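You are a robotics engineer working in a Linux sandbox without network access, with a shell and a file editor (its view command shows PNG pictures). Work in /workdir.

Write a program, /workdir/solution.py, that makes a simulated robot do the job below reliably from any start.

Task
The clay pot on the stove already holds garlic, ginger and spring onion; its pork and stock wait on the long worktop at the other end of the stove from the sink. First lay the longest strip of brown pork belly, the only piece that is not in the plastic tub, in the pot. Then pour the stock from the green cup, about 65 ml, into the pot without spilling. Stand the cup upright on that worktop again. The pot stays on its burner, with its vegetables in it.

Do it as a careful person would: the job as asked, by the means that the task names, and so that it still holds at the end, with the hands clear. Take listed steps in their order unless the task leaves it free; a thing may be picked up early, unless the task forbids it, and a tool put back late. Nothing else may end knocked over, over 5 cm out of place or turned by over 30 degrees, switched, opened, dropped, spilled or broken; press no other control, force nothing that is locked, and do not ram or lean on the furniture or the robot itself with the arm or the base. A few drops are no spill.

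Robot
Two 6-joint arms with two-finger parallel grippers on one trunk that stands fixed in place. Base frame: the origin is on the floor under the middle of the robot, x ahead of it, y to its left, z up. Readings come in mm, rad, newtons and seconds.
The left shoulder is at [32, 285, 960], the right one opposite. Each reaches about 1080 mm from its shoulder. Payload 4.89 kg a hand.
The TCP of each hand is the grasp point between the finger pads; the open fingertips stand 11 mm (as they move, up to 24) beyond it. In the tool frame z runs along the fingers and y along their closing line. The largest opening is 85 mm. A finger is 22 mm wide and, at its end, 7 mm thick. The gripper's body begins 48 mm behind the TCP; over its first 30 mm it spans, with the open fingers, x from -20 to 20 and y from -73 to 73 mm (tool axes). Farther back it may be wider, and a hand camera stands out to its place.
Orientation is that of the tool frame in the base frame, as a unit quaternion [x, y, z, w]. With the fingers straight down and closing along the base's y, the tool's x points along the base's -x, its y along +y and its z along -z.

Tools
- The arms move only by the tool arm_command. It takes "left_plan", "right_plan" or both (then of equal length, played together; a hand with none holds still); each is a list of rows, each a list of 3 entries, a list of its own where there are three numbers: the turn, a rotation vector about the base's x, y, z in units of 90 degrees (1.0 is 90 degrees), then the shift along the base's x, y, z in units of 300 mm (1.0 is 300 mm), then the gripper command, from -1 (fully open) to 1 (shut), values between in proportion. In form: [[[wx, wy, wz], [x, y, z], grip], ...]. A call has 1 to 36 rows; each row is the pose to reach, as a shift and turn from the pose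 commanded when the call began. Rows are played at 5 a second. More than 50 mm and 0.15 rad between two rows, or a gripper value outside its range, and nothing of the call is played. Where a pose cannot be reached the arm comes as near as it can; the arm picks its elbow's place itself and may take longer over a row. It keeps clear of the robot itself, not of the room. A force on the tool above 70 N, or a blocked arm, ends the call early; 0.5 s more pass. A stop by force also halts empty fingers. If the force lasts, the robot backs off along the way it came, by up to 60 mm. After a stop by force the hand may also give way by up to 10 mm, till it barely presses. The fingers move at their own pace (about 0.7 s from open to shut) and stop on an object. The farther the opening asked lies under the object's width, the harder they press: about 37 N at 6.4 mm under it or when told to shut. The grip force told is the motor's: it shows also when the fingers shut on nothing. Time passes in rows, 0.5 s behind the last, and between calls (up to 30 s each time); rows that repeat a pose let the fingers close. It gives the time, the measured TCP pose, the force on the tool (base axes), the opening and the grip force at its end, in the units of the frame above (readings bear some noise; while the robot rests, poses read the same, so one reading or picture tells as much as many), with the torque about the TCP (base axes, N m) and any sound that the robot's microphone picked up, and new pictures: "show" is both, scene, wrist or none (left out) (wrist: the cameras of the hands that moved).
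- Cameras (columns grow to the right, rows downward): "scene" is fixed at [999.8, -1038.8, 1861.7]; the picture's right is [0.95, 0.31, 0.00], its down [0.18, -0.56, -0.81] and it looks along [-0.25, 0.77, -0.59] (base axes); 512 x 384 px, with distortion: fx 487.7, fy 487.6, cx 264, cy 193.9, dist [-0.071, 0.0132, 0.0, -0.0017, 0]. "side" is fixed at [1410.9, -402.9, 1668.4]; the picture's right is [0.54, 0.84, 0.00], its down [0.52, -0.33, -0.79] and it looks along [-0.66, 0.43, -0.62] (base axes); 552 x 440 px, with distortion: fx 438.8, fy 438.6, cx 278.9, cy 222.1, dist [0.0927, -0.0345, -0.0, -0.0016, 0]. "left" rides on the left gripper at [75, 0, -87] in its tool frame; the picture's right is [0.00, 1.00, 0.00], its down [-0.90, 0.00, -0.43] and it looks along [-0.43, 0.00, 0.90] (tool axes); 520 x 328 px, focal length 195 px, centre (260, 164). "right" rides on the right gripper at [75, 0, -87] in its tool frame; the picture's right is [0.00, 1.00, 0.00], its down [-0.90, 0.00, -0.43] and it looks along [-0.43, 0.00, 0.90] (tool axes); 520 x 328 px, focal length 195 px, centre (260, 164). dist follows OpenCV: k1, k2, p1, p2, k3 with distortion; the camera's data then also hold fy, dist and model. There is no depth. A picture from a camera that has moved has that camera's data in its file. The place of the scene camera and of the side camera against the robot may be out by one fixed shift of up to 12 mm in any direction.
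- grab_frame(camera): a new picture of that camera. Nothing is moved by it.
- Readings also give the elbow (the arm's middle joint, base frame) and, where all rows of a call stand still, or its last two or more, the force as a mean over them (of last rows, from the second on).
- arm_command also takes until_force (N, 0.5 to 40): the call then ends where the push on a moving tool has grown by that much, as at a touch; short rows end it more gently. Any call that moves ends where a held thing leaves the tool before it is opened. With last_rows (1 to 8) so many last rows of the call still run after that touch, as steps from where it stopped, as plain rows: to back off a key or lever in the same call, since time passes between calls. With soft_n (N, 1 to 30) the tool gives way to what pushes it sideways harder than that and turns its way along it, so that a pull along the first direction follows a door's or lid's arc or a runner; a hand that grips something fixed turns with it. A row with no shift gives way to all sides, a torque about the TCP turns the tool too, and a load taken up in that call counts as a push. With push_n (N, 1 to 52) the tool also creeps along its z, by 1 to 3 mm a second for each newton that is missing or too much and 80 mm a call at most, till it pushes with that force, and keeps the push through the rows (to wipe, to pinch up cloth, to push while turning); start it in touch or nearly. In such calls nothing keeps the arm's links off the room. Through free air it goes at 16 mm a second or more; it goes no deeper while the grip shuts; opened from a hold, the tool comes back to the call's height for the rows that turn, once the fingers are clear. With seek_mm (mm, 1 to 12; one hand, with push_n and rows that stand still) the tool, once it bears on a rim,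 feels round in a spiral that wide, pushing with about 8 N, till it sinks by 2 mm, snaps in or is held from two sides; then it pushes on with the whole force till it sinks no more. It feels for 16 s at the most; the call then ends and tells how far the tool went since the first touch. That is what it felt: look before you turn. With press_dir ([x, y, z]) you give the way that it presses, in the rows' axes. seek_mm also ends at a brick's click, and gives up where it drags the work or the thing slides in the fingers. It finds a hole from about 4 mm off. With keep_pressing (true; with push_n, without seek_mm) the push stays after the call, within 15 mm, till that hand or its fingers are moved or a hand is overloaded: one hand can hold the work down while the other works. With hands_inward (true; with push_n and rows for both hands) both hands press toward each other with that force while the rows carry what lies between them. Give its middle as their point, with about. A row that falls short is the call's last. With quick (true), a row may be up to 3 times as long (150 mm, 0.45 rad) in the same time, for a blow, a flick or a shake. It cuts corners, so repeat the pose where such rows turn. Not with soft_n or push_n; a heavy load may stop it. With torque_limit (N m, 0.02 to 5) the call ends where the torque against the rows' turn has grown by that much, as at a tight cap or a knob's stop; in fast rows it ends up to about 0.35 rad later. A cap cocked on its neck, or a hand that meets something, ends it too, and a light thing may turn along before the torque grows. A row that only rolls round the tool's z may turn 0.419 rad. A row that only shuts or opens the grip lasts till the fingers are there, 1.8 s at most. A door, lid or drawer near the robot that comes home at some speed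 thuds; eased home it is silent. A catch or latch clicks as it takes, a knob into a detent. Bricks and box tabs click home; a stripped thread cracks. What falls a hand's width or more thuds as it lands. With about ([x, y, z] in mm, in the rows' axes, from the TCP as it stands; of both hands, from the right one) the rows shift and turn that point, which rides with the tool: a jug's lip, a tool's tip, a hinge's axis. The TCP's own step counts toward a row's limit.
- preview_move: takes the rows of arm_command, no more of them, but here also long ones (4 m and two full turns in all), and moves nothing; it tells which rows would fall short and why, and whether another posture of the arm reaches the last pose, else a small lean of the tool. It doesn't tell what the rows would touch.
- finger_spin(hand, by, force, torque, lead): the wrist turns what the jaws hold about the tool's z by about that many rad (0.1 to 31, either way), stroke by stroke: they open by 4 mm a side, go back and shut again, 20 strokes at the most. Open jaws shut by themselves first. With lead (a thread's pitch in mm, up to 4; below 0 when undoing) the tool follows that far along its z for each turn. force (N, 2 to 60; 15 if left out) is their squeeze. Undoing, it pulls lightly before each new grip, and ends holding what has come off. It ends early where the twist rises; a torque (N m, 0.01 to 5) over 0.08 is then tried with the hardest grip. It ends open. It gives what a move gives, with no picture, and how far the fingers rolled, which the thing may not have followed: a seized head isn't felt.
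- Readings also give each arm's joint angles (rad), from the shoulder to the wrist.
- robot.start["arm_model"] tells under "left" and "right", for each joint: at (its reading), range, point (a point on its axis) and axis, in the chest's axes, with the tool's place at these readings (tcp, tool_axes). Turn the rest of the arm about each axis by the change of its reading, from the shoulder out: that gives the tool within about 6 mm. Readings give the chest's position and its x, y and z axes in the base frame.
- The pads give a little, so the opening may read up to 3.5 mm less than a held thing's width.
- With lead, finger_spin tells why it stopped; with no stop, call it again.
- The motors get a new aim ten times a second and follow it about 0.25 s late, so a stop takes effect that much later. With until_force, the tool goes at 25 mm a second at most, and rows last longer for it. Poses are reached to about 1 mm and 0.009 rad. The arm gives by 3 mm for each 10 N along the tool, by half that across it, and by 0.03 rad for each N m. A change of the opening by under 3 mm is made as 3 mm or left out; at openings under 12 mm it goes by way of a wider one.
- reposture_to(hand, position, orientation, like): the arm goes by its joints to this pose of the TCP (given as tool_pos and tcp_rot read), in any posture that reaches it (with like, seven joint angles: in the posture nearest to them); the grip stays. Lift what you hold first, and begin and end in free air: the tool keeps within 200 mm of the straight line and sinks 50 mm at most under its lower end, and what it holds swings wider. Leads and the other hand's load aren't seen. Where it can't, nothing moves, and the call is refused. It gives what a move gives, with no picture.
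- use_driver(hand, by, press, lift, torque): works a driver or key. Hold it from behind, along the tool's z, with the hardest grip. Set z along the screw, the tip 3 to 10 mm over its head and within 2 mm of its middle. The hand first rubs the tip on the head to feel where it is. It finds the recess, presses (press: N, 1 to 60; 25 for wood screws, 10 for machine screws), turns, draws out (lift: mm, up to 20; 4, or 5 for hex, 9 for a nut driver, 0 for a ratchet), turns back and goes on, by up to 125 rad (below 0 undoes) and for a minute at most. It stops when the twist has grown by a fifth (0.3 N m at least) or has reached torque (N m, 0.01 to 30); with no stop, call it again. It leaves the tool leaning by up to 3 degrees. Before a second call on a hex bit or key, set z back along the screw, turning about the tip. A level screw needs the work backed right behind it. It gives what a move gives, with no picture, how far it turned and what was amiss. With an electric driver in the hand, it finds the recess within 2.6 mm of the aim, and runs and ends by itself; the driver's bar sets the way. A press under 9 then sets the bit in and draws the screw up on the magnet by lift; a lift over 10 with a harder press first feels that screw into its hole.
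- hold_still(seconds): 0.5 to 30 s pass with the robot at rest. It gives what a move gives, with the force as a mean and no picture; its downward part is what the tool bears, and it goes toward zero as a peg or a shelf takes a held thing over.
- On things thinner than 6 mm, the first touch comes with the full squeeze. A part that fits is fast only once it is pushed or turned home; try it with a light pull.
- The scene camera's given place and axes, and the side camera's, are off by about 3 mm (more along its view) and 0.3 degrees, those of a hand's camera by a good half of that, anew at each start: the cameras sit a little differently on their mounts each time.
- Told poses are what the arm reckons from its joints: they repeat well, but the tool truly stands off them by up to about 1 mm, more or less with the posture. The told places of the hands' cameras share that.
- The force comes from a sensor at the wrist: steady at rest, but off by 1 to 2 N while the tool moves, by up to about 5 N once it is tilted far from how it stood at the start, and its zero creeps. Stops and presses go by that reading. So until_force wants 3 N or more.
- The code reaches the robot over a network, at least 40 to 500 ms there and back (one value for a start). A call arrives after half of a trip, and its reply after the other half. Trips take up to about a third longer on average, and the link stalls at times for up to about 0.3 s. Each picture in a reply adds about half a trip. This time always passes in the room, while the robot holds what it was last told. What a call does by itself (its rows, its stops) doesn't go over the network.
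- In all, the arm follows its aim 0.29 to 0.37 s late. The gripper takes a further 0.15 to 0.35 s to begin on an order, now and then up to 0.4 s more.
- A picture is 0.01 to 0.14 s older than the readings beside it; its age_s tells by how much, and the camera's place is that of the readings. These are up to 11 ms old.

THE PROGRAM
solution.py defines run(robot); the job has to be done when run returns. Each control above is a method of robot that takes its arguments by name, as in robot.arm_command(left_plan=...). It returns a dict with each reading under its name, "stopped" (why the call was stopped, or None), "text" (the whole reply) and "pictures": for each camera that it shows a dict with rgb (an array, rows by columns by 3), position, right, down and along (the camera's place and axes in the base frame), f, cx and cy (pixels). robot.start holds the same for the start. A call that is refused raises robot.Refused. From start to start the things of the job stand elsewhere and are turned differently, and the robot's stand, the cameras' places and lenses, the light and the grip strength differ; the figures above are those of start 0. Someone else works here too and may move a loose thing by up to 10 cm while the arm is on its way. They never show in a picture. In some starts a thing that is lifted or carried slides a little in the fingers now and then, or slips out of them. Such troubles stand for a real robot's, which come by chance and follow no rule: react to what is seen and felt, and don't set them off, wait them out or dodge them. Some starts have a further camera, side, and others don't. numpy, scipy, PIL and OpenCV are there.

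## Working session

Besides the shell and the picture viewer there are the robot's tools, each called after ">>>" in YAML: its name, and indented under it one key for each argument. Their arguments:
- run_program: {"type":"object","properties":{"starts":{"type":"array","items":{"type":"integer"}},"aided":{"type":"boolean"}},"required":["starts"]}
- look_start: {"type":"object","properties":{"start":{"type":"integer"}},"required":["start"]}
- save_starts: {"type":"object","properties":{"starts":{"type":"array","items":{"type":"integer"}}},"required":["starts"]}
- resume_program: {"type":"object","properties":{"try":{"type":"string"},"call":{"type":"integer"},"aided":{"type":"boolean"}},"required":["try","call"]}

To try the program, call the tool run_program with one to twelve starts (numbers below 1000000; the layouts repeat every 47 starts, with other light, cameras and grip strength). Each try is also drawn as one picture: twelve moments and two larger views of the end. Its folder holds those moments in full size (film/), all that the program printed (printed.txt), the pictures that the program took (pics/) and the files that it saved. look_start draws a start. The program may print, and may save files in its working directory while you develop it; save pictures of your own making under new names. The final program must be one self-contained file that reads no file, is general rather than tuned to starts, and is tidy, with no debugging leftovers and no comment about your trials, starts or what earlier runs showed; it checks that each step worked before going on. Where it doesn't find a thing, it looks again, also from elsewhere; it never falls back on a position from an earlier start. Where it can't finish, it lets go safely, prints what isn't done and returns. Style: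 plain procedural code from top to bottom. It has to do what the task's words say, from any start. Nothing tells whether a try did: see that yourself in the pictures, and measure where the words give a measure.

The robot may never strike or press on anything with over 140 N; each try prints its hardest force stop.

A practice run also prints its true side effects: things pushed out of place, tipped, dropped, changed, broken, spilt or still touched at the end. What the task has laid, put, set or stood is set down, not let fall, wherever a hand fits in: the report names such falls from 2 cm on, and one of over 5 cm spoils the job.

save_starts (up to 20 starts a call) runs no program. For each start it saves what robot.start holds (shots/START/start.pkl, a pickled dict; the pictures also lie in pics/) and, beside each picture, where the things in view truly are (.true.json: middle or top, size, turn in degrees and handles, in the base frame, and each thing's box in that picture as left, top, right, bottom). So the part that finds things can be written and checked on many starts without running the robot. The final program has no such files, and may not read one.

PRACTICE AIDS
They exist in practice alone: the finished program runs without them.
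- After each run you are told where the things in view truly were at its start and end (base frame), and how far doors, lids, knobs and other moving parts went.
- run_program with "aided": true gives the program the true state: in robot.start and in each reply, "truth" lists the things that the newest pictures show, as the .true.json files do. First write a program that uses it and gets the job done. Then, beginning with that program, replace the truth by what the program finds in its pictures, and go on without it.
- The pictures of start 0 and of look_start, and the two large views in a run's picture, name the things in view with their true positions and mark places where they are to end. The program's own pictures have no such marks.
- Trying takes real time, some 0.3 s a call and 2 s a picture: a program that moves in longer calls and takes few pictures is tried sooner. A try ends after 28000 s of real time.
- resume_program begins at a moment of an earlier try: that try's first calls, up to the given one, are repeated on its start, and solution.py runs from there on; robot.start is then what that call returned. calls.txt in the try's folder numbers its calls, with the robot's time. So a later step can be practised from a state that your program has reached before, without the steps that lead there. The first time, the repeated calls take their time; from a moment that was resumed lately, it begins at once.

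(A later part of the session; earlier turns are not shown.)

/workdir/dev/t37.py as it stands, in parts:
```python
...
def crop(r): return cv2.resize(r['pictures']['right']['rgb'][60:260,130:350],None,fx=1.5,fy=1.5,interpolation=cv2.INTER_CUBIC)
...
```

```bash
cd /workdir; cat solution.py | sed -n 1,460p
```

```text
"""Lay the pork strip in the clay pot, pour the stock after it and stand the cup back on the worktop.

The right arm does the work and finds the things with its hand camera. It takes the strip across its middle;
the cup is wider than the jaws, so it is pinched by its wall. Lengths are mm, angles degrees.
"""
import itertools
from types import SimpleNamespace

import cv2
import numpy as np
from scipy.optimize import minimize
from scipy.spatial.transform import Rotation

# Measures of the kitchen and of the things in it; a profile lists radius and height.
TOP_Z = 910.0
PORK_SIZE = np.array([150.0, 42.0, 48.0])
PORK_GRIP_HEIGHT = 33.0
CUP_RADIUS, CUP_HEIGHT, CUP_FLARE = 46.5, 51.0, 5.0
CUP_PROFILE = [(46.5, 0), (46, -11), (45, -21), (42.5, -31), (38, -41), (31, -49)]
HANDLE_PROFILE = [(52, -12), (57, -12), (62, -13), (66, -18), (67, -24), (65, -30), (60, -35), (54, -37)]
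POT_PROFILE = [(105, 960), (125, 994), (135, 1016), (150, 1030)]
POT_MOUTH, POT_MOUTH_Z, POT_OUTSIDE, POT_TOP_Z, POT_BED_Z = 146.0, 1035.0, 175.0, 1047.0, 963.0

# Loads travel at this height and this distance from the arm's base, in front of the tall things by the wall.
CARRY_Z, LANE = 1140.0, 820.0
# Where the hand looks from: bearing and distance from the arm's base, and height.
LOOKOUTS = [(18, 470, 1320), (15, 680, 1240), (42, 600, 1280), (-5, 480, 1260)]
LEAN, WRIST_RADIUS = 41.0, 48.0
POUR_TILTS = np.arange(0.0, 101, 10)
PARKING = (340.0, 560.0)
FAR_LOOK, NEAR_LOOK = 200.0, 70.0
BRISK, FAST, SLOW = 560.0, 200.0, 50.0
HOVER, DRAIN_SECONDS = 15.0, 0.5
ATTEMPTS = 6

UP = np.array([0.0, 0.0, 1.0])


class Setback(Exception):
    """An attempt at a step has failed; the text says why."""


# ---------------------------------------------------------------- geometry

def turn(axis, angle):
    return Rotation.from_rotvec(np.multiply.outer(np.radians(angle), axis)).as_matrix()


def yaw(angle):
    return turn(UP, angle)


def heading(angle):
    return yaw(angle)[..., 0]


def bearing(v):
    return np.degrees(np.arctan2(v[..., 1], v[..., 0]))


def wrap(angle, period=360):
    return (angle + period / 2) % period - period / 2


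def at_height(p, z):
    return np.array([p[0], p[1], z], float)


def gap(a, b):
    """Distance seen from above."""
    return np.linalg.norm(np.asarray(a)[..., :2] - np.asarray(b)[..., :2], axis=-1)


def circle(radius, z, count=48):
    return radius * heading(np.arange(count) * 360 / count) + z * UP


def corners(xs, ys, zs):
    return np.array(list(itertools.product(xs, ys, zs)), float)


def leaning(azimuth, lean=LEAN):
    """Tool axes with the fingers leaning from straight down toward the azimuth, the camera on top."""
    return yaw(azimuth) @ turn([0, 1, 0], -lean) @ np.diag([1.0, -1.0, -1.0])


def tool_pose(reply, hand="right"):
    return np.array(reply[hand + "_tool_pos"], float), Rotation.from_quat(reply[hand + "_tcp_rot"]).as_matrix()


def angle_between(axes, other):
    return np.degrees(Rotation.from_matrix(axes @ other.T).magnitude())


def hand_parts(opening):
    """Convex parts of a gripper in its tool frame: the two fingers with their links, and the palm."""
    half, tip = opening / 2, 24 - 13 * (opening / 85) ** 2
    finger = corners((-11, 11), (half, half + 8), (tip - 38, tip))
    inner = np.vstack([corners((-20, 20), (half + 2, half + 19), (tip - 46,)), corners((-20, 20), (5, 22), (-78,))])
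    outer = np.vstack([corners((-14, 14), (half + 4, half + 30), (tip - 50,)), corners((-14, 14), (30, 73), (-78,))])
    side = [finger, inner, outer]
    return side + [part * [1, -1, 1] for part in side] + [corners((-22, 22), (-38, 38), (-78, -53))]


# ---------------------------------------------------------------- seeing

def project(view, points):
    """Pixel positions and depths of base-frame points."""
    q = (points - view["position"]) @ np.array([view["right"], view["down"], view["along"]]).T
    depth = q[..., 2]
    x, y = q[..., 0] / np.maximum(depth, 1), q[..., 1] / np.maximum(depth, 1)
    k1, k2, p1, p2, k3 = view.get("dist", np.zeros(5))
    r2 = np.minimum(x * x + y * y, 1.0)
    gain = 1 + r2 * (k1 + r2 * (k2 + r2 * k3))
    u = x * gain + 2 * p1 * x * y + p2 * (r2 + 2 * x * x)
    v = y * gain + 2 * p2 * x * y + p1 * (r2 + 2 * y * y)
    return np.stack([view["cx"] + view["f"] * u, view["cy"] + view.get("fy", view["f"]) * v], -1), depth


def silhouette(view, points, shape):
    """Mask of the convex hull of the points in the picture, with soft edges."""
    mask = np.zeros(shape, np.uint8)
    hull = cv2.convexHull(np.clip(project(view, points)[0], -2000, 2000).astype(np.float32))
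    cv2.fillConvexPoly(mask, np.round(hull * 16).astype(np.int32), 255, cv2.LINE_AA, 4)
    return mask.astype(np.float32) / 255


def white_of(rgb):
    """Colour of the bright, nearly grey pixels: the worktop under this camera's cast and exposure."""
    pixels = rgb.reshape(-1, 3).astype(float) + 6
    grey = pixels[(pixels.max(1) < 1.4 * pixels.min(1)) & (pixels.max(1) < 258)]
    return np.median(grey[grey[:, 1] > 0.7 * np.percentile(grey[:, 1], 97)], axis=0)


def make_view(reply, camera, white=None, load=()):
    """A picture with its camera's data and, per pixel, how much it looks like each thing (-1 to 1)."""
    view = dict(reply["pictures"][camera])
    rgb = cv2.GaussianBlur(view["rgb"].astype(np.float32), (0, 0), 0.8) + 6
    own = white_of(view["rgb"])
    view["white"] = own if white is None else white
    clipped = np.clip((rgb.max(2) - 245) / 14, 0, 1)
    red = np.log(rgb[..., 0] / rgb[..., 1]) - np.log(view["white"][0] / view["white"][1]) * (1 - clipped)
    yellow = np.log(rgb[..., 1] / rgb[..., 2]) - np.log(view["white"][1] / view["white"][2]) * (1 - clipped)
    light = rgb[..., 1] / own[1]
    seen = np.ones(light.shape, np.float32)
    if camera in ("left", "right"):
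        place, axes = tool_pose(reply, camera)
        for part in hand_parts(reply[camera + "_grip_width"]) + list(load):
            seen *= 1 - silhouette(view, place + part @ axes.T, seen.shape)
        seen = cv2.erode(seen, np.ones((5, 5), np.uint8))

    def all_of(*margins):
        return np.clip(np.minimum.reduce(margins), -1, 1).astype(np.float32) * seen

    grain = cv2.GaussianBlur(np.log(light).astype(np.float32), (0, 0), 1.0)
    slope = np.hypot(*np.gradient(grain))
    view.update(seen=seen, yellow=yellow.astype(np.float32), light=light.astype(np.float32))
    redness = red + 0.1 * np.clip(0.4 - light, 0, 1)
    view["brown"] = all_of((redness - np.maximum(0.2, 0.6 * yellow)) / 0.08, (0.8 - light) / 0.15)
    greenness = -red + 0.25 * np.clip(yellow, 0, 0.3)
    view["green"] = all_of((greenness - 0.06) / 0.04, (yellow + 0.02) / 0.04, (0.7 + red) / 0.1)
    glare = rgb[..., 0] / max(np.percentile(rgb[..., 0], 99), 200)
    washed_out = np.minimum((glare - 0.9) / 0.05, 0.6)
    view["clay"] = all_of((glare - 0.4) / 0.12, np.maximum((red + yellow - 0.25) / 0.1, washed_out))
    view["pale"] = all_of((light - 0.45) / 0.1, (0.2 - abs(red)) / 0.05, (0.22 - abs(yellow)) / 0.05)
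    view["bare"] = all_of(view["pale"], (0.035 - slope) / 0.01)
    return view


def from_above(view, layer, centre, half, step):
    """A layer of the view laid onto the level plane through the centre; also the cells' places."""
    ticks = np.arange(-half, half + step / 2, step)
    cells = centre + np.stack(np.meshgrid(ticks, ticks, [0.0], indexing="ij"), -1)[:, :, 0]
    pixels, depth = project(view, cells)
    pixels[depth < 20] = -10
    return cv2.remap(view[layer], pixels.astype(np.float32), None, cv2.INTER_LINEAR), cells


def stencil(step, half, test):
    """Averaging kernel over the cells (x, y) that pass the test."""
    ticks = np.arange(-(half // step), half // step + 1) * step
    mask = test(*np.meshgrid(ticks, ticks, indexing="ij")).astype(np.float32)
    return mask / mask.sum()


def ring(step, inner, outer):
    return stencil(step, outer, lambda x, y: (np.hypot(x, y) >= inner) & (np.hypot(x, y) <= outer))


def bar(step, angle, outer, inner=(-1, -1)):
    """Averaging kernel over a turned rectangle (half length, half width), less the inner one."""
    def within(x, y, size):
        c, s = heading(angle)[:2]
        return (abs(x * c + y * s) <= size[0]) & (abs(y * c - x * s) <= size[1])

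    return stencil(step, np.hypot(*outer), lambda x, y: within(x, y, outer) & ~within(x, y, inner))


def mean_under(grid, kernel):
    return cv2.filter2D(grid, -1, kernel, borderType=cv2.BORDER_CONSTANT)


def fit_outline(view, layer, shape_at, steps):
    """Parameters, about zero, for which the silhouette of shape_at(parameters) best covers the layer."""
    def misfit(x):
        return -float((silhouette(view, shape_at(x), view[layer].shape) * view[layer]).sum())

    x = np.zeros(len(steps))
    for scale in (1.0, 0.3):
        simplex = x + np.vstack([np.zeros(len(steps)), np.diag(steps) * scale])
        x = minimize(misfit, x, method="Nelder-Mead",
                     options={"initial_simplex": simplex, "xatol": 0.15, "fatol": 2, "maxfev": 200}).x
    return x


def agreement(view, layer, shape, margin=12):
    """Share of the shape in sight, and the share of the layer's colour inside it and in a band around it."""
    inside = silhouette(view, shape, view[layer].shape)
    wider = np.vstack([shape + offset for offset in circle(margin, 0, 8)])
    band = (silhouette(view, wider, inside.shape) - inside).clip(0, 1) * view["seen"]
    area = cv2.contourArea(cv2.convexHull(project(view, shape)[0].astype(np.float32)))
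    inside = inside * view["seen"]
    hits = view[layer] > 0
    return inside.sum() / max(area, 1), inside[hits].sum() / (inside.sum() + 1), band[hits].sum() / (band.sum() + 1)


def pork_shape(place, angle):
    length, width, height = PORK_SIZE / 2
    outline = np.vstack([corners((-length + 8, length - 8), (-width, width), (-height + 3, height - 4)),
                         corners((-length, length), (-width + 8, width - 8), (-height + 3, height - 4))])
    return place + outline @ yaw(angle).T


def fit_pork(view, pork):
    """The strip's middle and direction made exact from a close guess; None if no strip lies there."""
    def moved(x):
        return pork[0] + yaw(pork[1]) @ [x[0], x[1], 0], pork[1] + x[2]

    best = moved(fit_outline(view, "brown", lambda x: pork_shape(*moved(x)), [25, 8, 5]))
    in_sight, inside, outside = agreement(view, "brown", pork_shape(*best))
    return best if in_sight > 0.45 and inside > 0.45 and outside < 0.2 else None


def find_pork(view, near, radius):
    """Middle and direction of a brown strip of the right length that lies by itself on the worktop."""
    step, z, angles = 4, TOP_Z + PORK_SIZE[2] / 2, np.arange(0, 180, 10)
    brown, cells = from_above(view, "brown", at_height(near, z + 10), radius + 120, step)
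    pale, _ = from_above(view, "pale", at_height(near, z + 10), radius + 120, step)
    core = np.array([mean_under(brown, bar(step, angle, (72, 18))) for angle in angles])
    border = np.array([mean_under(pale, bar(step, angle, (102, 52), (88, 36))) for angle in angles])
    score = (np.minimum(core + 0.4, border + 0.45) + 0.3 * core) * (gap(cells, near) < radius)
    for _ in range(3):
        if score.max() < 0.5:
            break
        best = np.unravel_index(score.argmax(), score.shape)
        pork = fit_pork(view, (at_height(cells[best[1:]], z), angles[best[0]]))
        if pork is not None:
            return pork
        score[:, gap(cells, cells[best[1:]]) < 100] = 0
    return None


def cup_shape(rim, growth=0.0):
    return rim + np.vstack([circle(radius + growth, z) for radius, z in CUP_PROFILE])


def fit_cup(view, cup):
    """The middle of the cup's rim made exact from a close guess; None if no upright cup stands there."""
    x = fit_outline(view, "green", lambda x: cup_shape(cup[0] + [x[0], x[1], 0], np.clip(x[2], -5, 2)), [8, 8, -2])
    rim = cup[0] + [x[0], x[1], 0]
    in_sight, inside, outside = agreement(view, "green", cup_shape(rim))
    return (rim, find_handle(view, rim)) if in_sight > 0.5 and inside > 0.5 and outside < 0.4 else None


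def find_cup(view, near, radius):
    """Middle of the rim, and the handle's direction, of a green cup that stands upright on the worktop."""
    step = 3
    green, cells = from_above(view, "green", at_height(near, TOP_Z + CUP_HEIGHT - 10), radius + 80, step)
    seen, _ = from_above(view, "seen", at_height(near, TOP_Z + CUP_HEIGHT - 10), radius + 80, step)
    within, around = (mean_under(green, kernel) / np.maximum(mean_under(seen, kernel), 0.55)
                      for kernel in (ring(step, 0, 44), ring(step, 58, 75)))
    score = within - around
    score[gap(cells, near) > radius] = -1
    rim = at_height(cells.reshape(-1, 3)[score.argmax()], TOP_Z + CUP_HEIGHT)
    return fit_cup(view, (rim, None)) if score.max() > 1.12 else None


def find_handle(view, rim):
    """Direction of the cup's handle: a narrow green ridge that stands out from the cup's outline."""
    beside = view["seen"] * (1 - silhouette(view, cup_shape(rim), view["seen"].shape))
    loop = np.array([[radius, 0, z] for radius, z in HANDLE_PROFILE])
    angles = np.arange(0, 360, 2)
    pixels = project(view, rim + np.einsum("aij,pj->api", yaw(angles), loop))[0].astype(np.float32)
    green = cv2.remap((view["green"] + 1) / 2 * beside, pixels, None, cv2.INTER_LINEAR)
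    ridge = (green - np.maximum(np.roll(green, 7, 0), np.roll(green, -7, 0))).clip(0, 1).sum(1)
    ridge = ridge + np.roll(ridge, 1) + np.roll(ridge, -1)
    return angles[ridge.argmax()] if ridge.max() > 2.5 else None


def find_pot(view, near, radius):
    """Middle of the rim of the pot: a wide disc of pale clay with a dark edge."""
    step = 5
    clay, cells = from_above(view, "clay", at_height(near, POT_MOUTH_Z), radius + 190, step)
    score = mean_under(clay, ring(step, 100, POT_MOUTH)) - mean_under(clay, ring(step, POT_MOUTH + 6, 185))
    score[gap(cells, near) > radius] = -1
    if score.max() < 0.7:
        return None
    rim = cells.reshape(-1, 3)[score.argmax()]
    x = fit_outline(view, "clay", lambda x: rim + circle(POT_MOUTH, 0) + [x[0], x[1], 0], [5, 5])
    rim = rim + [x[0], x[1], 0]
    in_sight, inside, outside = agreement(view, "clay", rim + circle(POT_MOUTH, 0), 25)
    return rim if in_sight > 0.5 and inside > 0.5 and outside < 0.3 else None


def shade_in_pot(view, pot):
    """Where the inside of the pot is dark (1) against its clay (0), seen from above."""
    light, cells = from_above(view, "light", at_height(pot, POT_BED_Z + 30), 140, 4)
    inside = gap(cells, pot) < 130
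    return (np.clip((0.55 - light / np.percentile(light[inside], 75)) / 0.12, 0, 1) * inside).astype(np.float32)


def pork_in_pot(shade, shade_before):
    """Whether a dark strip of the pork's size has come into the pot."""
    new = shade * (1 - 0.7 * shade_before)
    middle = slice(len(new) // 2 - 13, len(new) // 2 + 14)
    return max(mean_under(new, bar(4, angle, (68, 15)))[middle, middle].max() for angle in range(0, 180, 10)) > 0.55


def free_spots(view, near, radius):
    """Places on the worktop, each with its distance from the nearest thing or edge."""
    step = 5
    bare, cells = from_above(view, "bare", at_height(near, TOP_Z), radius, step)
    room = step * cv2.distanceTransform(np.pad(bare > 0, 1).astype(np.uint8), cv2.DIST_L2, 5)[1:-1, 1:-1]
    wide = room > CUP_RADIUS + 12
    return cells[wide], room[wide]


def stock_in_cup(view, rim):
    """Whether the floor of the upright cup is yellower than its wall."""
    def yellowness(points):
        pixels = project(view, rim + points)[0][None].astype(np.float32)
        yellow, seen = (cv2.remap(view[layer], pixels, None, cv2.INTER_LINEAR) for layer in ("yellow", "seen"))
        return np.median(yellow[seen > 0.9])

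    floor = np.vstack([circle(radius, -36) for radius in (6, 12, 18)])
    wall = np.vstack([circle(40.5, z) for z in (-8, -12, -16)])
    return yellowness(floor) - yellowness(wall) > 0.12


# ---------------------------------------------------------------- planning

def arm_links(start):
    """The base of the right arm and the lengths of its links, from the robot's own model."""
    model = start["arm_model"]["right"]
    points = np.array(model["point"]) + start["chest position"]
    tcp, along = np.array(model["tcp"]) + start["chest position"], np.array(model["tool_axes"][2])
    normal = np.array(model["axis"][1])
    hand = (tcp - points[5]) @ along
    wrist = tcp - hand * along
    upper, fore, link = (np.linalg.norm(np.cross(v, normal))
                         for v in (points[3] - points[1], points[4] - points[3], wrist - points[4]))
    return SimpleNamespace(base=points[0], span=upper + fore, side=(wrist - points[0]) @ normal, link=link, hand=hand)


def posture(links, place, axes):
    """How the arm stands for a tool pose: spare reach, wrist roll (rad), wrist bend and the wrist's joints."""
    along = axes[..., 2]
    last = place - links.hand * along
    swing = bearing(last - links.base) - np.degrees(np.arcsin(np.minimum(links.side / gap(last, links.base), 1)))
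    normal = heading(swing + 90)
    middle_axis = np.cross(along, normal)
    bend = np.linalg.norm(middle_axis, axis=-1)
    middle_axis = middle_axis / bend[..., None]
    middle = last - links.link * middle_axis
    first = middle - links.side * normal
    roll = np.arctan2((middle_axis * axes[..., 1]).sum(-1), -(middle_axis * axes[..., 0]).sum(-1))
    spare = links.span - np.linalg.norm(first - links.base, axis=-1)
    joints = [first - 30 * normal, first + 50 * normal, middle, middle - 25 * middle_axis, last, last + 100 * along]
    return SimpleNamespace(spare=spare, roll=roll, bend=bend, joints=joints)


def reachable(links, place, axes, margin=1.0):
    """Whether the pose keeps clear of the stretched arm, of the roll's end stop and of the flat wrist."""
    state = posture(links, place, axes)
    return (state.spare > 3 + 7 * margin) & (abs(state.roll) < 3.05 - 0.04 * margin) & (state.bend > 0.3 + 0.1 * margin)


def roll_side(links, place, axes):
    """The camera is on top near both ends of the wrist's roll; this tells which end a pose is at."""
    return np.sign(posture(links, place, axes).roll)


def at_level(links, place, axes, z):
    """The pose at height z over the place, drawn in toward the arm's base as far as its reach requires."""
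    options = at_height(place, z) - np.outer(np.arange(0, 300, 2), heading(bearing(place - links.base)))
    return options[np.argmax(posture(links, options, axes).spare > 10)], axes


def backed_off(links, pose, distance):
    """The pose drawn back along the fingers, from where the camera sees what lies before them."""
    place = pose[0] - distance * pose[1][:, 2]
    return at_level(links, place, pose[1], place[2])


def path_through(links, pose, stops):
    """Rows of tool poses through the stops (pose, speed), in arcs about the arm's base, with eased ends."""
    own = yaw(-bearing(pose[0] - links.base)) @ pose[1]

    def polar(place, axes):
        angle = bearing(place - links.base)
        return [angle, gap(place, links.base), place[2], *Rotation.from_matrix(yaw(-angle) @ axes @ own.T).as_rotvec()]

    knots, times = [polar(*pose)], [0.0]
    for goal, speed in stops:
        times.append(times[-1] + max(np.linalg.norm(goal[0] - pose[0]), 6 * angle_between(goal[1], pose[1]), 1) / speed)
        knots.append(polar(*goal))
        pose = goal
    ticks = np.arange(-2, np.ceil(5 * times[-1]) + 4) / 5
    tracks = [np.interp(ticks, times, knot) for knot in zip(*knots)]
    angle, radius, z, *spin = [np.convolve(track, np.ones(4) / 4, "valid") for track in tracks]
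    places = at_height(links.base, 0) + radius[:, None] * heading(angle) + np.outer(z, UP)
    return places, yaw(angle) @ Rotation.from_rotvec(np.transpose(spin)).as_matrix() @ own


def can_pick(links, pose):
    """Whether the hand can close in on the pose and lift from it without crossing the roll's end stop."""
    near = pose[0] - NEAR_LOOK * pose[1][:, 2], pose[1]
    poses = [pose, near, backed_off(links, pose, FAR_LOOK), at_level(links, *pose, CARRY_Z)]
    return all(reachable(links, *p) and roll_side(links, *p) == roll_side(links, *pose) for p in poses)


def knuckles_fit(places, axes, pot):
    """Whether the widest part of the gripper stays off the inside of the pot."""
    knuckles = np.array([places + axes @ corner for corner in corners((-14, 14), (-68, 68), (-77,))])
    radii, heights = zip(*POT_PROFILE)
    return (gap(knuckles, pot) < np.interp(knuckles[..., 2], heights, radii)).all(0)


def pork_bed(links, pot, grasp):
    """Tool pose that lays the strip through the middle of the pot, or None.

    If it can, it lies crosswise, where it holds the vegetables down. For reach it is tipped onto its near edge,
    never so far that it would not settle back flat.
    """
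    side, half = roll_side(links, *grasp), PORK_SIZE[1] / 2
    swing, back, tip = corners(range(0, 76, 15), range(0, 31, 5), range(0, 37, 2)).T
    across, tipped = yaw(bearing(pot - links.base) + 8 - side * swing), turn([0, -1, 0], tip)
    edge = at_height(pot, POT_BED_Z) - (back + half)[:, None] * across[..., 0] + 3 * across[..., 1]
    places = edge + across @ tipped @ [half, 0, PORK_GRIP_HEIGHT]
    axes = across @ tipped @ yaw(180 * (side < 0) - bearing(grasp[1][:, 1])) @ grasp[1]
    fits = reachable(links, places, axes) & knuckles_fit(places, axes, pot)
    return next((pose for pose in zip(places[fits], axes[fits]) if wrist_clearance(links, *pose, pot) > 10), None)


def pork_grasps(links, pork, pot):
    """Tool poses across the middle of the strip with which it can be laid in the pot, the most upright first."""
    place, angle = at_height(pork[0], TOP_Z + PORK_GRIP_HEIGHT), pork[1]
    ends = sorted((angle, angle + 180), key=lambda end: abs(wrap(end - bearing(place - links.base))))
    poses = [(place, leaning(end + skew, lean))
             for skew in (0, 10, -10) for lean in (0, 10, -10, 20, 30, 40) for end in ends]
```

```bash
cd /workdir; cat solution.py | sed -n 460,900p
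```

```text
             for skew in (0, 10, -10) for lean in (0, 10, -10, 20, 30, 40) for end in ends]
    return [pose for pose in poses if can_pick(links, pose) and pork_bed(links, pot, pose)]


def pinch_pose(rim, cup_axes, side):
    """Tool pose that pinches the cup's wall on its right (side 1) or left (-1), well above the stock."""
    axes = turn([1, 0, 0], side * CUP_FLARE) @ leaning(0)
    return rim + cup_axes @ (np.array([9.0, -42.0 * side, -17.0]) - 24 * axes[:, 2]), cup_axes @ axes


def pinch_azimuths(links, place, side, skews):
    """Headings of the hand that lie so many degrees off the roll's end stop, toward the side that it pours to."""
    return bearing(place - links.base) - 9 + side * (11 + np.asarray(skews))


def cup_grasps(links, cup, sides):
    """Pinches that keep off the handle and leave the wrist free to roll for the pour, the best first."""
    rim, handle = cup
    poses = [pinch_pose(rim, yaw(azimuth), side)
             for side in sides for azimuth in pinch_azimuths(links, rim, side, range(0, 80, 4))
             if handle is None or abs(wrap(handle - azimuth + 90 * side)) > 38]
    return [pose for pose in poses if can_pick(links, pose)]


def pour_poses(lip, first_yaw, last_yaw, side):
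    """Tool poses that tip the cup by each of POUR_TILTS about the point of its rim opposite the pinch."""
    share = np.interp(POUR_TILTS, [10, 100], [0, 1])
    cup_axes = yaw(first_yaw + share * (last_yaw - first_yaw)) @ turn([-side, 0, 0], POUR_TILTS)
    heights = POT_TOP_Z + np.interp(POUR_TILTS, [0, 50, 100], [47, 38, 32])
    return pinch_pose(at_height(lip, 0) + np.outer(heights, UP) - side * CUP_RADIUS * cup_axes[..., 1], cup_axes, side)


def wrist_clearance(links, places, axes, pot):
    """Least distance of the wrist's joints from the pot with its handles and from the stove."""
    joints = np.array(posture(links, places, axes).joints)
    beside, above = gap(joints, pot) - POT_OUTSIDE, joints[..., 2] - POT_TOP_Z
    from_pot = np.hypot(beside.clip(0), above.clip(0))
    return min(from_pot.min(), joints[..., 2].min() - TOP_Z - 35) - WRIST_RADIUS


def plan_pour(links, pot, side):
    """The pour that lands nearest to the middle of the pot and keeps the wrist well clear of it, or None."""
    outward = bearing(pot - links.base)
    firsts, lasts = pinch_azimuths(links, pot, side, (0, 10, 20)), pinch_azimuths(links, pot, side, range(-2, 69, 10))
    best = (np.inf, None)
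    for back, across, first, last in itertools.product(range(0, 71, 10), (0, 20, 40), firsts, lasts):
        lip = pot + yaw(outward) @ [-back, side * across, 0]
        places, axes = pour_poses(lip, first, last, side)
        if reachable(links, places, axes).all():
            room = wrist_clearance(links, places, axes, pot)
            cost = gap(lip + 10 * heading(last + 90 * side), pot) - 1.5 * min(room, 45) + 0.1 * abs(last - first)
            if room > 12 and cost < best[0]:
                best = (cost, list(zip(places, axes)))
    return best[1]


# ---------------------------------------------------------------- moving

def begin(robot):
    """What the program keeps track of; load is the held thing's outline in the tool frame."""
    start = robot.start
    return SimpleNamespace(robot=robot, reply=start, links=arm_links(start), opening=85.0, load=None, rests=[],
                           white=white_of(start["pictures"]["right"]["rgb"]), pot=None, shade=None, tipped=False)


def load_is_lost(arm):
    """Whether the last reply shows that the load has left the fingers; it is then no longer counted as held."""
    empty = arm.reply["right_grip_width"] < 2 or "left the tool" in (arm.reply["stopped"] or "")
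    lost = empty and arm.load is not None
    if lost:
        arm.load = None
    return lost


def play(arm, places, axes, hand="right", openings=None, **options):
    """Send rows of tool poses. Returns whether a touch ended them, where one was asked for."""
    grips = 1 - 2 * np.array(openings or [arm.opening] * len(places)) / 85
    for first in range(0, len(places), 36):
        here, now = tool_pose(arm.reply, hand)
        turns = Rotation.from_matrix(axes[first:first + 36] @ now.T).as_rotvec() / (np.pi / 2)
        shifts = (places[first:first + 36] - here) / 300
        rows = [list(row) for row in zip(turns.tolist(), shifts.tolist(), grips[first:].tolist())]
        arm.reply = arm.robot.arm_command(**{hand + "_plan": rows}, **options)
        stopped = arm.reply["stopped"]
        if load_is_lost(arm):
            raise Setback("the load slipped out of the fingers")
        if stopped and "until_force" in options:
            return True
        if stopped:
            raise Setback(stopped)
    if "last_rows" not in options and np.linalg.norm(tool_pose(arm.reply, hand)[0] - places[-1]) > 12:
        raise Setback("the arm fell short of its aim")
    return False


def glide(arm, *stops, **options):
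    play(arm, *path_through(arm.links, tool_pose(arm.reply), stops), **options)


def feel_toward(arm, goal, speed, force):
    """Go straight toward the goal; returns whether the hand or its load touched something on the way."""
    here, axes = tool_pose(arm.reply)
    count = int(np.ceil(5 * np.linalg.norm(goal - here) / speed))
    return play(arm, np.linspace(here, goal, count + 1)[1:], np.array([axes] * count), until_force=force)


def set_fingers(arm, opening):
    arm.opening = opening
    here, axes = tool_pose(arm.reply)
    play(arm, np.array([here, here]), np.array([axes, axes]))
    return arm.reply["right_grip_width"]


def rise(arm):
    """Lift the hand clear of the things on the worktop and of the pot."""
    here, axes = tool_pose(arm.reply)
    if here[2] < CARRY_Z - 25:
        low, high = (at_level(arm.links, here, axes, z) for z in (here[2] + 25, CARRY_Z))
        glide(arm, (low, SLOW), (high, FAST))


def travel(arm, pose):
    """Take the empty hand to a pose; if the wrist has to roll round for it, that is done high up."""
    here = tool_pose(arm.reply)
    direct = reachable(arm.links, *path_through(arm.links, here, [(pose, FAST)]), margin=0).all()
    if not direct or angle_between(pose[1], here[1]) > 100:
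        rise(arm)
        place, axes = at_level(arm.links, *pose, max(pose[0][2], CARRY_Z))
        like = [0.2, 0.3, 0.0, 1.2, 1.9, 1.57, float(posture(arm.links, place, axes).roll)]
        arm.reply = arm.robot.reposture_to(hand="right", position=place.tolist(), like=like,
                                           orientation=Rotation.from_matrix(axes).as_quat().tolist())
        if arm.reply["stopped"]:
            raise Setback(arm.reply["stopped"])
    glide(arm, (pose, FAST))


def route(arm, pose):
    """Stops that lift a load, take it along the lane and end high above the pose."""
    links = arm.links
    here, axes = tool_pose(arm.reply)
    stops = [(at_level(links, here, axes, here[2] + lift), speed)
             for lift, speed in ((20, SLOW), (90, 130)) if here[2] + lift < CARRY_Z]
    goal = bearing(pose[0] - links.base)
    for angle in (bearing(here - links.base), goal):
        stops.append((at_level(links, links.base + LANE * heading(angle), yaw(angle - goal) @ pose[1], CARRY_Z), FAST))
    return stops + [(at_level(links, *pose, CARRY_Z), 160)]


def park_left_hand(arm):
    """Move the idle hand out to its side, away from the stove."""
    here, axes = tool_pose(arm.reply, "left")
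    share = (1 - np.cos(np.linspace(0, np.pi, 21)[1:])) / 2
    play(arm, here + np.outer(share, at_height(PARKING, here[2]) - here), np.array([axes] * len(share)), "left")


# ---------------------------------------------------------------- looking and handling

def look(arm, camera="right"):
    reply = {**arm.reply, "pictures": arm.robot.grab_frame(camera=camera)["pictures"]}
    if camera != "right":
        return make_view(reply, camera)
    return make_view(reply, camera, arm.white, [] if arm.load is None else [arm.load])


def views_of_kitchen(arm):
    """Fresh pictures from one lookout after another, then from the fixed cameras."""
    arm.opening = 85.0
    for angle, radius, z in LOOKOUTS:
        travel(arm, (at_height(arm.links.base + radius * heading(angle), z), leaning(angle + 5)))
        view = look(arm)
        arm.white = white_of(view["rgb"])
        yield view
    for camera in arm.robot.start["pictures"]:
        if camera not in ("left", "right"):
            yield look(arm, camera)


def search(arm, views, find, name):
    """The thing as the first of the views that shows it has it, and that view."""
    for view in views:
        thing = find(view, arm.links.base + 720 * heading(15), 620)
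        if thing is not None:
            return thing, view
    raise Setback(f"{name} is nowhere to be seen")


def best_grasp(arm, options):
    """One of the first options, if possible one for which the wrist need not roll round."""
    if not options:
        raise Setback("there is no way to take hold")
    side = roll_side(arm.links, *tool_pose(arm.reply))
    return next((pose for pose in options[:4] if roll_side(arm.links, *pose) == side), options[0])


def small_shift(arm, thing, fit):
    """How far a fresh look puts the thing from its known place; None if it has been moved."""
    fresh = fit(look(arm), thing)
    return fresh[0] - thing[0] if fresh is not None and gap(fresh[0], thing[0]) < 15 else None


def close_in(arm, thing, find, fit, grasps, opening):
    """Bring the open fingers round a thing, looking at it from afar, from near by and on arrival."""
    links, arm.opening = arm.links, opening
    thing = thing[0] - 25 * heading(bearing(thing[0] - links.base)), thing[1]  # a rough place may lie beyond reach
    for _ in range(4):
        travel(arm, backed_off(links, best_grasp(arm, grasps(thing)), FAR_LOOK))
        thing = find(look(arm), thing[0], 170)
        if thing is None:
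            raise Setback("the thing is no longer where it was seen")
        grasp = best_grasp(arm, grasps(thing))
        travel(arm, backed_off(links, grasp, NEAR_LOOK))
        shift = small_shift(arm, thing, fit)
        if shift is not None:
            thing, grasp = (thing[0] + shift, thing[1]), (grasp[0] + shift, grasp[1])
            glide(arm, (backed_off(links, grasp, NEAR_LOOK - 15), SLOW))
            feel_toward(arm, grasp[0], 22, 5)
            arrived = np.linalg.norm(tool_pose(arm.reply)[0] - grasp[0]) < 5
            if arrived and small_shift(arm, thing, fit) is not None:
                return thing, grasp
        glide(arm, (backed_off(links, grasp, NEAR_LOOK), SLOW), (backed_off(links, grasp, FAR_LOOK), FAST))
        arm.opening = 0.88 * opening  # the thing may now stand close to another
    raise Setback("the fingers did not get round the thing")


def take(arm, grasp, widths, outline):
    """Shut the fingers, and make sure that they hold something of the right width."""
    opening = arm.opening
    if not widths[0] < set_fingers(arm, 0) < widths[1]:
        set_fingers(arm, opening)
        raise Setback("the fingers did not get the right hold")
    arm.load, arm.rests = (outline - grasp[0]) @ grasp[1], [grasp]


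def release(arm, lower=0, **options):
    """Open the fingers and draw them up and back; with lower, after going down by up to that much to a touch."""
    here, axes = tool_pose(arm.reply)
    down = [here - depth * UP for depth in range(5, lower + 1, 5)]
    lowest, along_pads = here - lower * UP, UP - axes[2, 1] * axes[:, 1]
    away = [lowest + lift * along_pads - back * axes[:, 2] for lift, back in ((12, 0), (30, 0), (30, 40), (30, 80))]
    away = [lowest] + [at_level(arm.links, place, axes, place[2])[0] for place in away]
    held, arm.load, arm.opening = arm.opening, None, arm.reply["right_grip_width"] + 19
    if lower:
        options.update(until_force=4, last_rows=len(away))
    openings = [held] * len(down) + [arm.opening] * len(away)
    stopped = play(arm, np.array(down + away), np.array([axes] * len(openings)), openings=openings, **options)
    if stopped or arm.reply["right_grip_width"] < arm.opening - 6:
        raise Setback("the fingers did not come clear of the load")


def set_down(arm, pose, speed, highest):
    """Lower the load till it stands, no more than so far above the pose, then let go and rise."""
    place = pose[0]
    for _ in range(4):
        before = tool_pose(arm.reply)[0]
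        if not feel_toward(arm, at_height(place, max(before[2] - 60, place[2] - 30)), speed, 3):
            raise Setback("nothing was felt under the load")
        here = tool_pose(arm.reply)[0]
        if before[2] - here[2] < 4 or here[2] < place[2] + 5:
            break
    if here[2] > place[2] + highest:
        raise Setback("something is in the way under the load")
    release(arm)


def hovering(links, pose):
    return at_level(links, *pose, pose[0][2] + HOVER)


def put_on_worktop(arm):
    """Set the load down on the first of its resting places that proves free."""
    while arm.load is not None:
        pose, *others = arm.rests
        try:
            if np.linalg.norm(tool_pose(arm.reply)[0] - pose[0]) > HOVER + 10:
                glide(arm, *route(arm, pose), (hovering(arm.links, pose), 130))
            set_down(arm, pose, 18, 22 if others else np.inf)
        except Setback as why:
            if not others or arm.load is None:
                raise
            print("Trying another place:", why)
            arm.rests = others


# ---------------------------------------------------------------- the job

def inspect_pot(arm):
    """Measure the pot from close by; returns whether the pork lies in it."""
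    views = views_of_kitchen(arm)
    if arm.pot is None:
        views = itertools.chain((make_view(arm.robot.start, camera) for camera in arm.robot.start["pictures"]), views)
    rough = arm.pot
    for _ in range(4):
        if rough is None:
            rough, _ = search(arm, views, find_pot, "the pot")
        place = at_height(rough - 150 * heading(bearing(rough - arm.links.base)), 1170)
        side = roll_side(arm.links, *tool_pose(arm.reply))
        arm.opening = 85.0
        travel(arm, (place, leaning(pinch_azimuths(arm.links, rough, side, 4))))
        view = look(arm)
        arm.pot = rough = find_pot(view, rough, 150)
        if arm.pot is not None:
            shade = shade_in_pot(view, arm.pot)
            if arm.shade is None:
                arm.shade = shade
            return pork_in_pot(shade, arm.shade)
    raise Setback("the pot cannot be made out from close by")


def pot_has_moved(arm):
    """Look at the pot again, past the load, and take its new place if it has one."""
    pot = find_pot(look(arm), arm.pot, 130)
    moved = pot is not None and gap(pot, arm.pot) > 35
    if moved:
        arm.pot = pot
    return moved


def lay_pork(arm):
    links = arm.links
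    if inspect_pot(arm):
        return
    pork, _ = search(arm, views_of_kitchen(arm), find_pork, "the pork strip")
    pork, grasp = close_in(arm, pork, find_pork, fit_pork, lambda pork: pork_grasps(links, pork, arm.pot), 62.0)
    bed = pork_bed(links, arm.pot, grasp)
    if bed is None:
        raise Setback("the pot cannot be reached with this hold")
    take(arm, grasp, (30, 54), pork_shape(*pork))
    glide(arm, *route(arm, bed))
    if pot_has_moved(arm):
        raise Setback("the pot has been moved")
    glide(arm, *((at_level(links, *bed, bed[0][2] + height), speed) for height, speed in ((90, 130), (30, 90))))
    set_down(arm, bed, 10, 28)
    if not inspect_pot(arm):
        raise Setback("the pork is not seen in the pot")


def cup_rests(arm, spots, side):
    """Poses that stand the cup on roomy places near the stove, the best first."""
    places, room = spots
    score = np.minimum(room, 95) - 0.04 * gap(places, arm.pot)
    rests = []
    while len(rests) < 3 and (score > -np.inf).any():
        rim = places[score.argmax()] + CUP_HEIGHT * UP
        pose = pinch_pose(rim, yaw(pinch_azimuths(arm.links, rim, side, 6)), side)
        usable = can_pick(arm.links, pose) and gap(rim, arm.links.base) < LANE + 100
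        score[gap(places, rim) < (70 if usable else 15)] = -np.inf
        if usable:
            rests.append(pose)
    return rests


def tip_cup(arm, poses):
    """Pour, then right the cup and bring it briskly out of the heat, to just above its resting place."""
    links, rest = arm.links, arm.rests[0]
    lifts = np.linspace(CARRY_Z - poses[0][0][2], 0, len(poses))
    way_back = [at_level(links, place, axes, place[2] + lift) for (place, axes), lift in zip(poses, lifts)]
    stops = list(zip(poses, np.interp(POUR_TILTS, [0, 30, 70], [100, 180, 270]))) + [(poses[-1], 1 / DRAIN_SECONDS)]
    stops += [(pose, BRISK) for pose in way_back[-2:5:-1] + [at_level(links, *rest, CARRY_Z)]]
    glide(arm, *stops, (hovering(links, rest), 340), quick=True, show="wrist")


def cup_is_empty(arm, side):
    place, axes = tool_pose(arm.reply)
    offset, pinch_axes = pinch_pose(np.zeros(3), np.eye(3), side)
    return not stock_in_cup(make_view(arm.reply, "right", arm.white), place - axes @ pinch_axes.T @ offset)


def pour_stock(arm):
    links = arm.links
    pours = {side: plan_pour(links, arm.pot, side) for side in (1, -1)}
    sides = [side for side in pours if pours[side]]
    cup, view = search(arm, views_of_kitchen(arm), find_cup, "the green cup")
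    spots = free_spots(view, links.base + 720 * heading(15), 400)
    cup, grasp = close_in(arm, cup, find_cup, fit_cup, lambda cup: cup_grasps(links, cup, sides), 26.0)
    side = roll_side(links, *grasp)
    rests, poses = cup_rests(arm, spots, side), pours[side]
    take(arm, grasp, (3.5, 11), cup_shape(cup[0]))
    if arm.tipped:  # a cup that got away after the pour only needs standing properly
        glide(arm, (hovering(links, grasp), SLOW), show="wrist")
        if cup_is_empty(arm, side):
            return
    arm.rests[:0] = rests
    first_width = arm.reply["right_grip_width"]
    for _ in range(2):
        glide(arm, *route(arm, poses[0]))
        if pot_has_moved(arm):
            raise Setback("the pot has been moved")
        if arm.reply["right_grip_width"] < first_width - 1.6:
            raise Setback("the cup has slid too far in the fingers to pour with")
        arm.tipped = True
        tip_cup(arm, poses)
        if cup_is_empty(arm, side):
            return
    raise Setback("stock is still seen in the cup")


def stand_cup(arm):
    views = views_of_kitchen(arm)
    if arm.load is not None:
        release(arm, lower=35, show="wrist")
        views = itertools.chain([make_view(arm.reply, "right", arm.white)], views)
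    search(arm, views, find_cup, "an upright green cup")


def let_go(arm):
    """After a setback: put down what is held and lift the hand clear. Returns whether that worked."""
    for _ in range(ATTEMPTS):
        try:
            arm.reply = arm.robot.hold_still(seconds=0.5)
            if not load_is_lost(arm):
                put_on_worktop(arm)
            rise(arm)
            return True
        except (Setback, arm.robot.Refused) as why:
            print("Could not get clear:", why)
    return False


def succeeds(arm, step):
    for _ in range(ATTEMPTS):
        try:
            step(arm)
            return True
        except (Setback, arm.robot.Refused) as why:
            print("Setback:", why)
            if not let_go(arm):
                break
    return False


def run(robot):
    arm = begin(robot)
    steps = [("move the left hand aside", park_left_hand), ("lay the pork in the pot", lay_pork),
             ("pour the stock into the pot", pour_stock), ("stand the cup on the worktop", stand_cup)]
    while steps and succeeds(arm, steps[0][1]):
        steps.pop(0)
    print("Not done: " + "; ".join(name for name, _ in steps) if steps else "Done.")
```

View /workdir/runs/032_start1003/film.png

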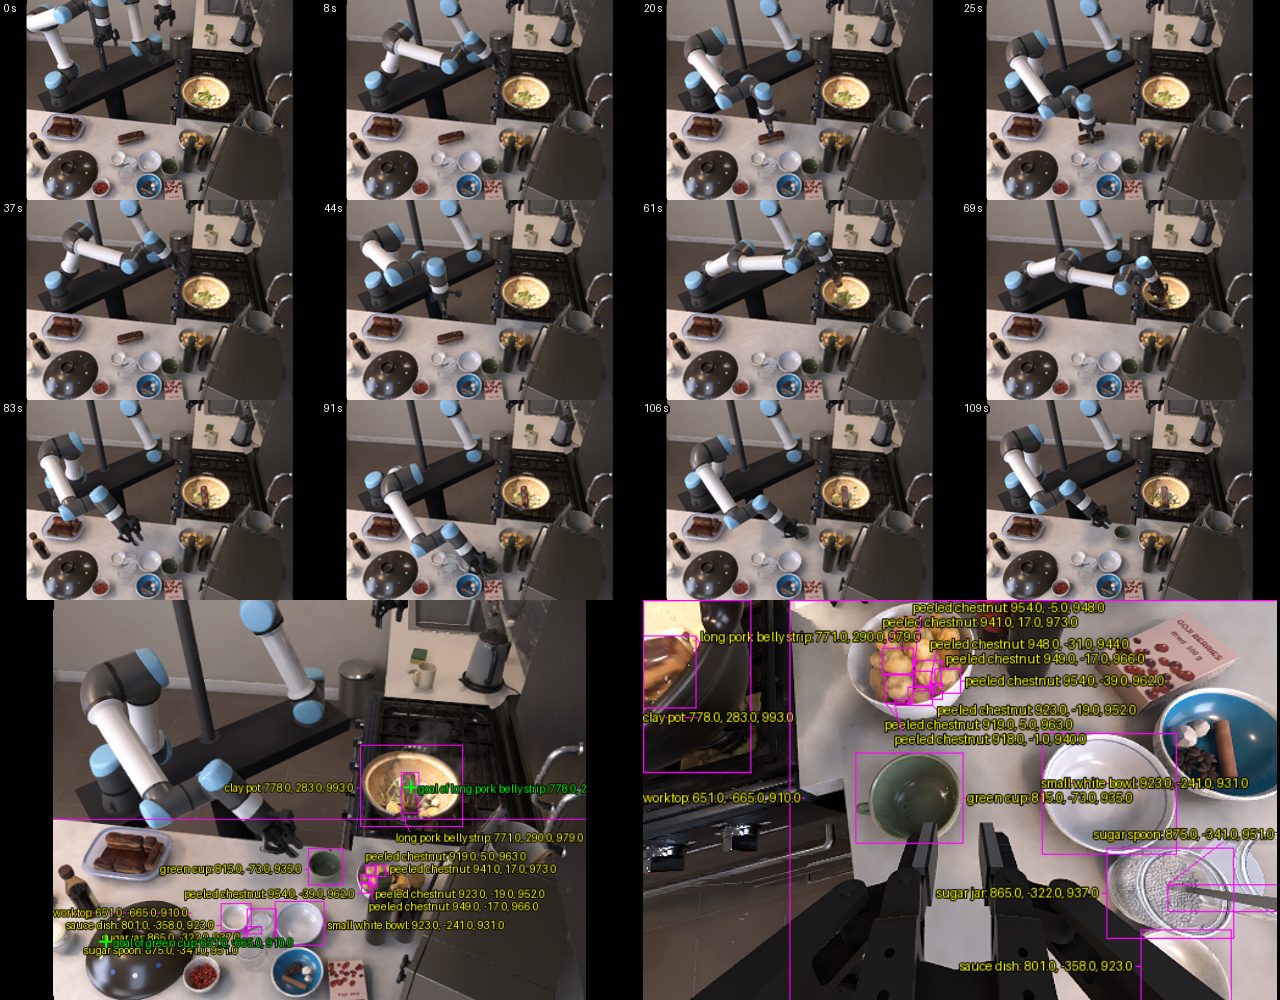

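```bash
cd /workdir; ls runs/032_start1003 runs/032_start1003/pics runs/032_start1003/film
```

```text
runs/032_start1003:
calls.txt
film
film.png
pics
printed.txt
solution.py

runs/032_start1003/film:
00_0s.png
01_8s.png
02_20s.png
03_25s.png
04_37s.png
05_44s.png
06_61s.png
07_69s.png
08_83s.png
09_91s.png
10_106s.png
11_109s.png

runs/032_start1003/pics:
000_left.json
000_left.png
000_right.json
000_right.png
000_scene.json
000_scene.png
000_side.json
000_side.png
005_right.json
005_right.png
008_right.json
008_right.png
010_right.json
010_right.png
013_right.json
013_right.png
017_right.json
017_right.png
025_right.json
025_right.png
027_right.json
027_right.png
030_right.json
030_right.png
032_right.json
032_right.png
036_right.json
036_right.png
040_right.json
040_right.png
047_right.json
047_right.png
049_right.json
049_right.png
052_right.json
052_right.png
054_right.json
054_right.png
058_right.json
058_right.png
062_right.json
062_right.png
063_right.json
063_right.png
065_right.json
065_right.png
```

```bash
cd /workdir/runs/032_start1003; python -c "
from PIL import Image
import glob
fs=sorted(glob.glob('pics/*_right.png'))[-6:]
print(fs)
W,H=520,328
s=Image.new('RGB',(W*3,H*2))
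for i,f in enumerate(fs): s.paste(Image.open(f),((i%3)*W,(i//3)*H))
s.save('/tmp/a.png')
fs=['film/09_91s.png','film/10_106s.png','film/11_109s.png']
ims=[Image.open(f) for f in fs]
print([i.size for i in ims])
s=Image.new('RGB',(1500,750))
for i,im in enumerate(ims):
    w,h=im.size
    s.paste(im.crop((int(w*.45),int(h*.25),int(w*.45)+int(h*.5),h)).resize((500,750),Image.LANCZOS),(i*500,0))
s.save('/tmp/b.png')
"
```

```text
['pics/052_right.png', 'pics/054_right.png', 'pics/058_right.png', 'pics/062_right.png', 'pics/063_right.png', 'pics/065_right.png']
[(640, 400), (640, 400), (640, 400)]
```

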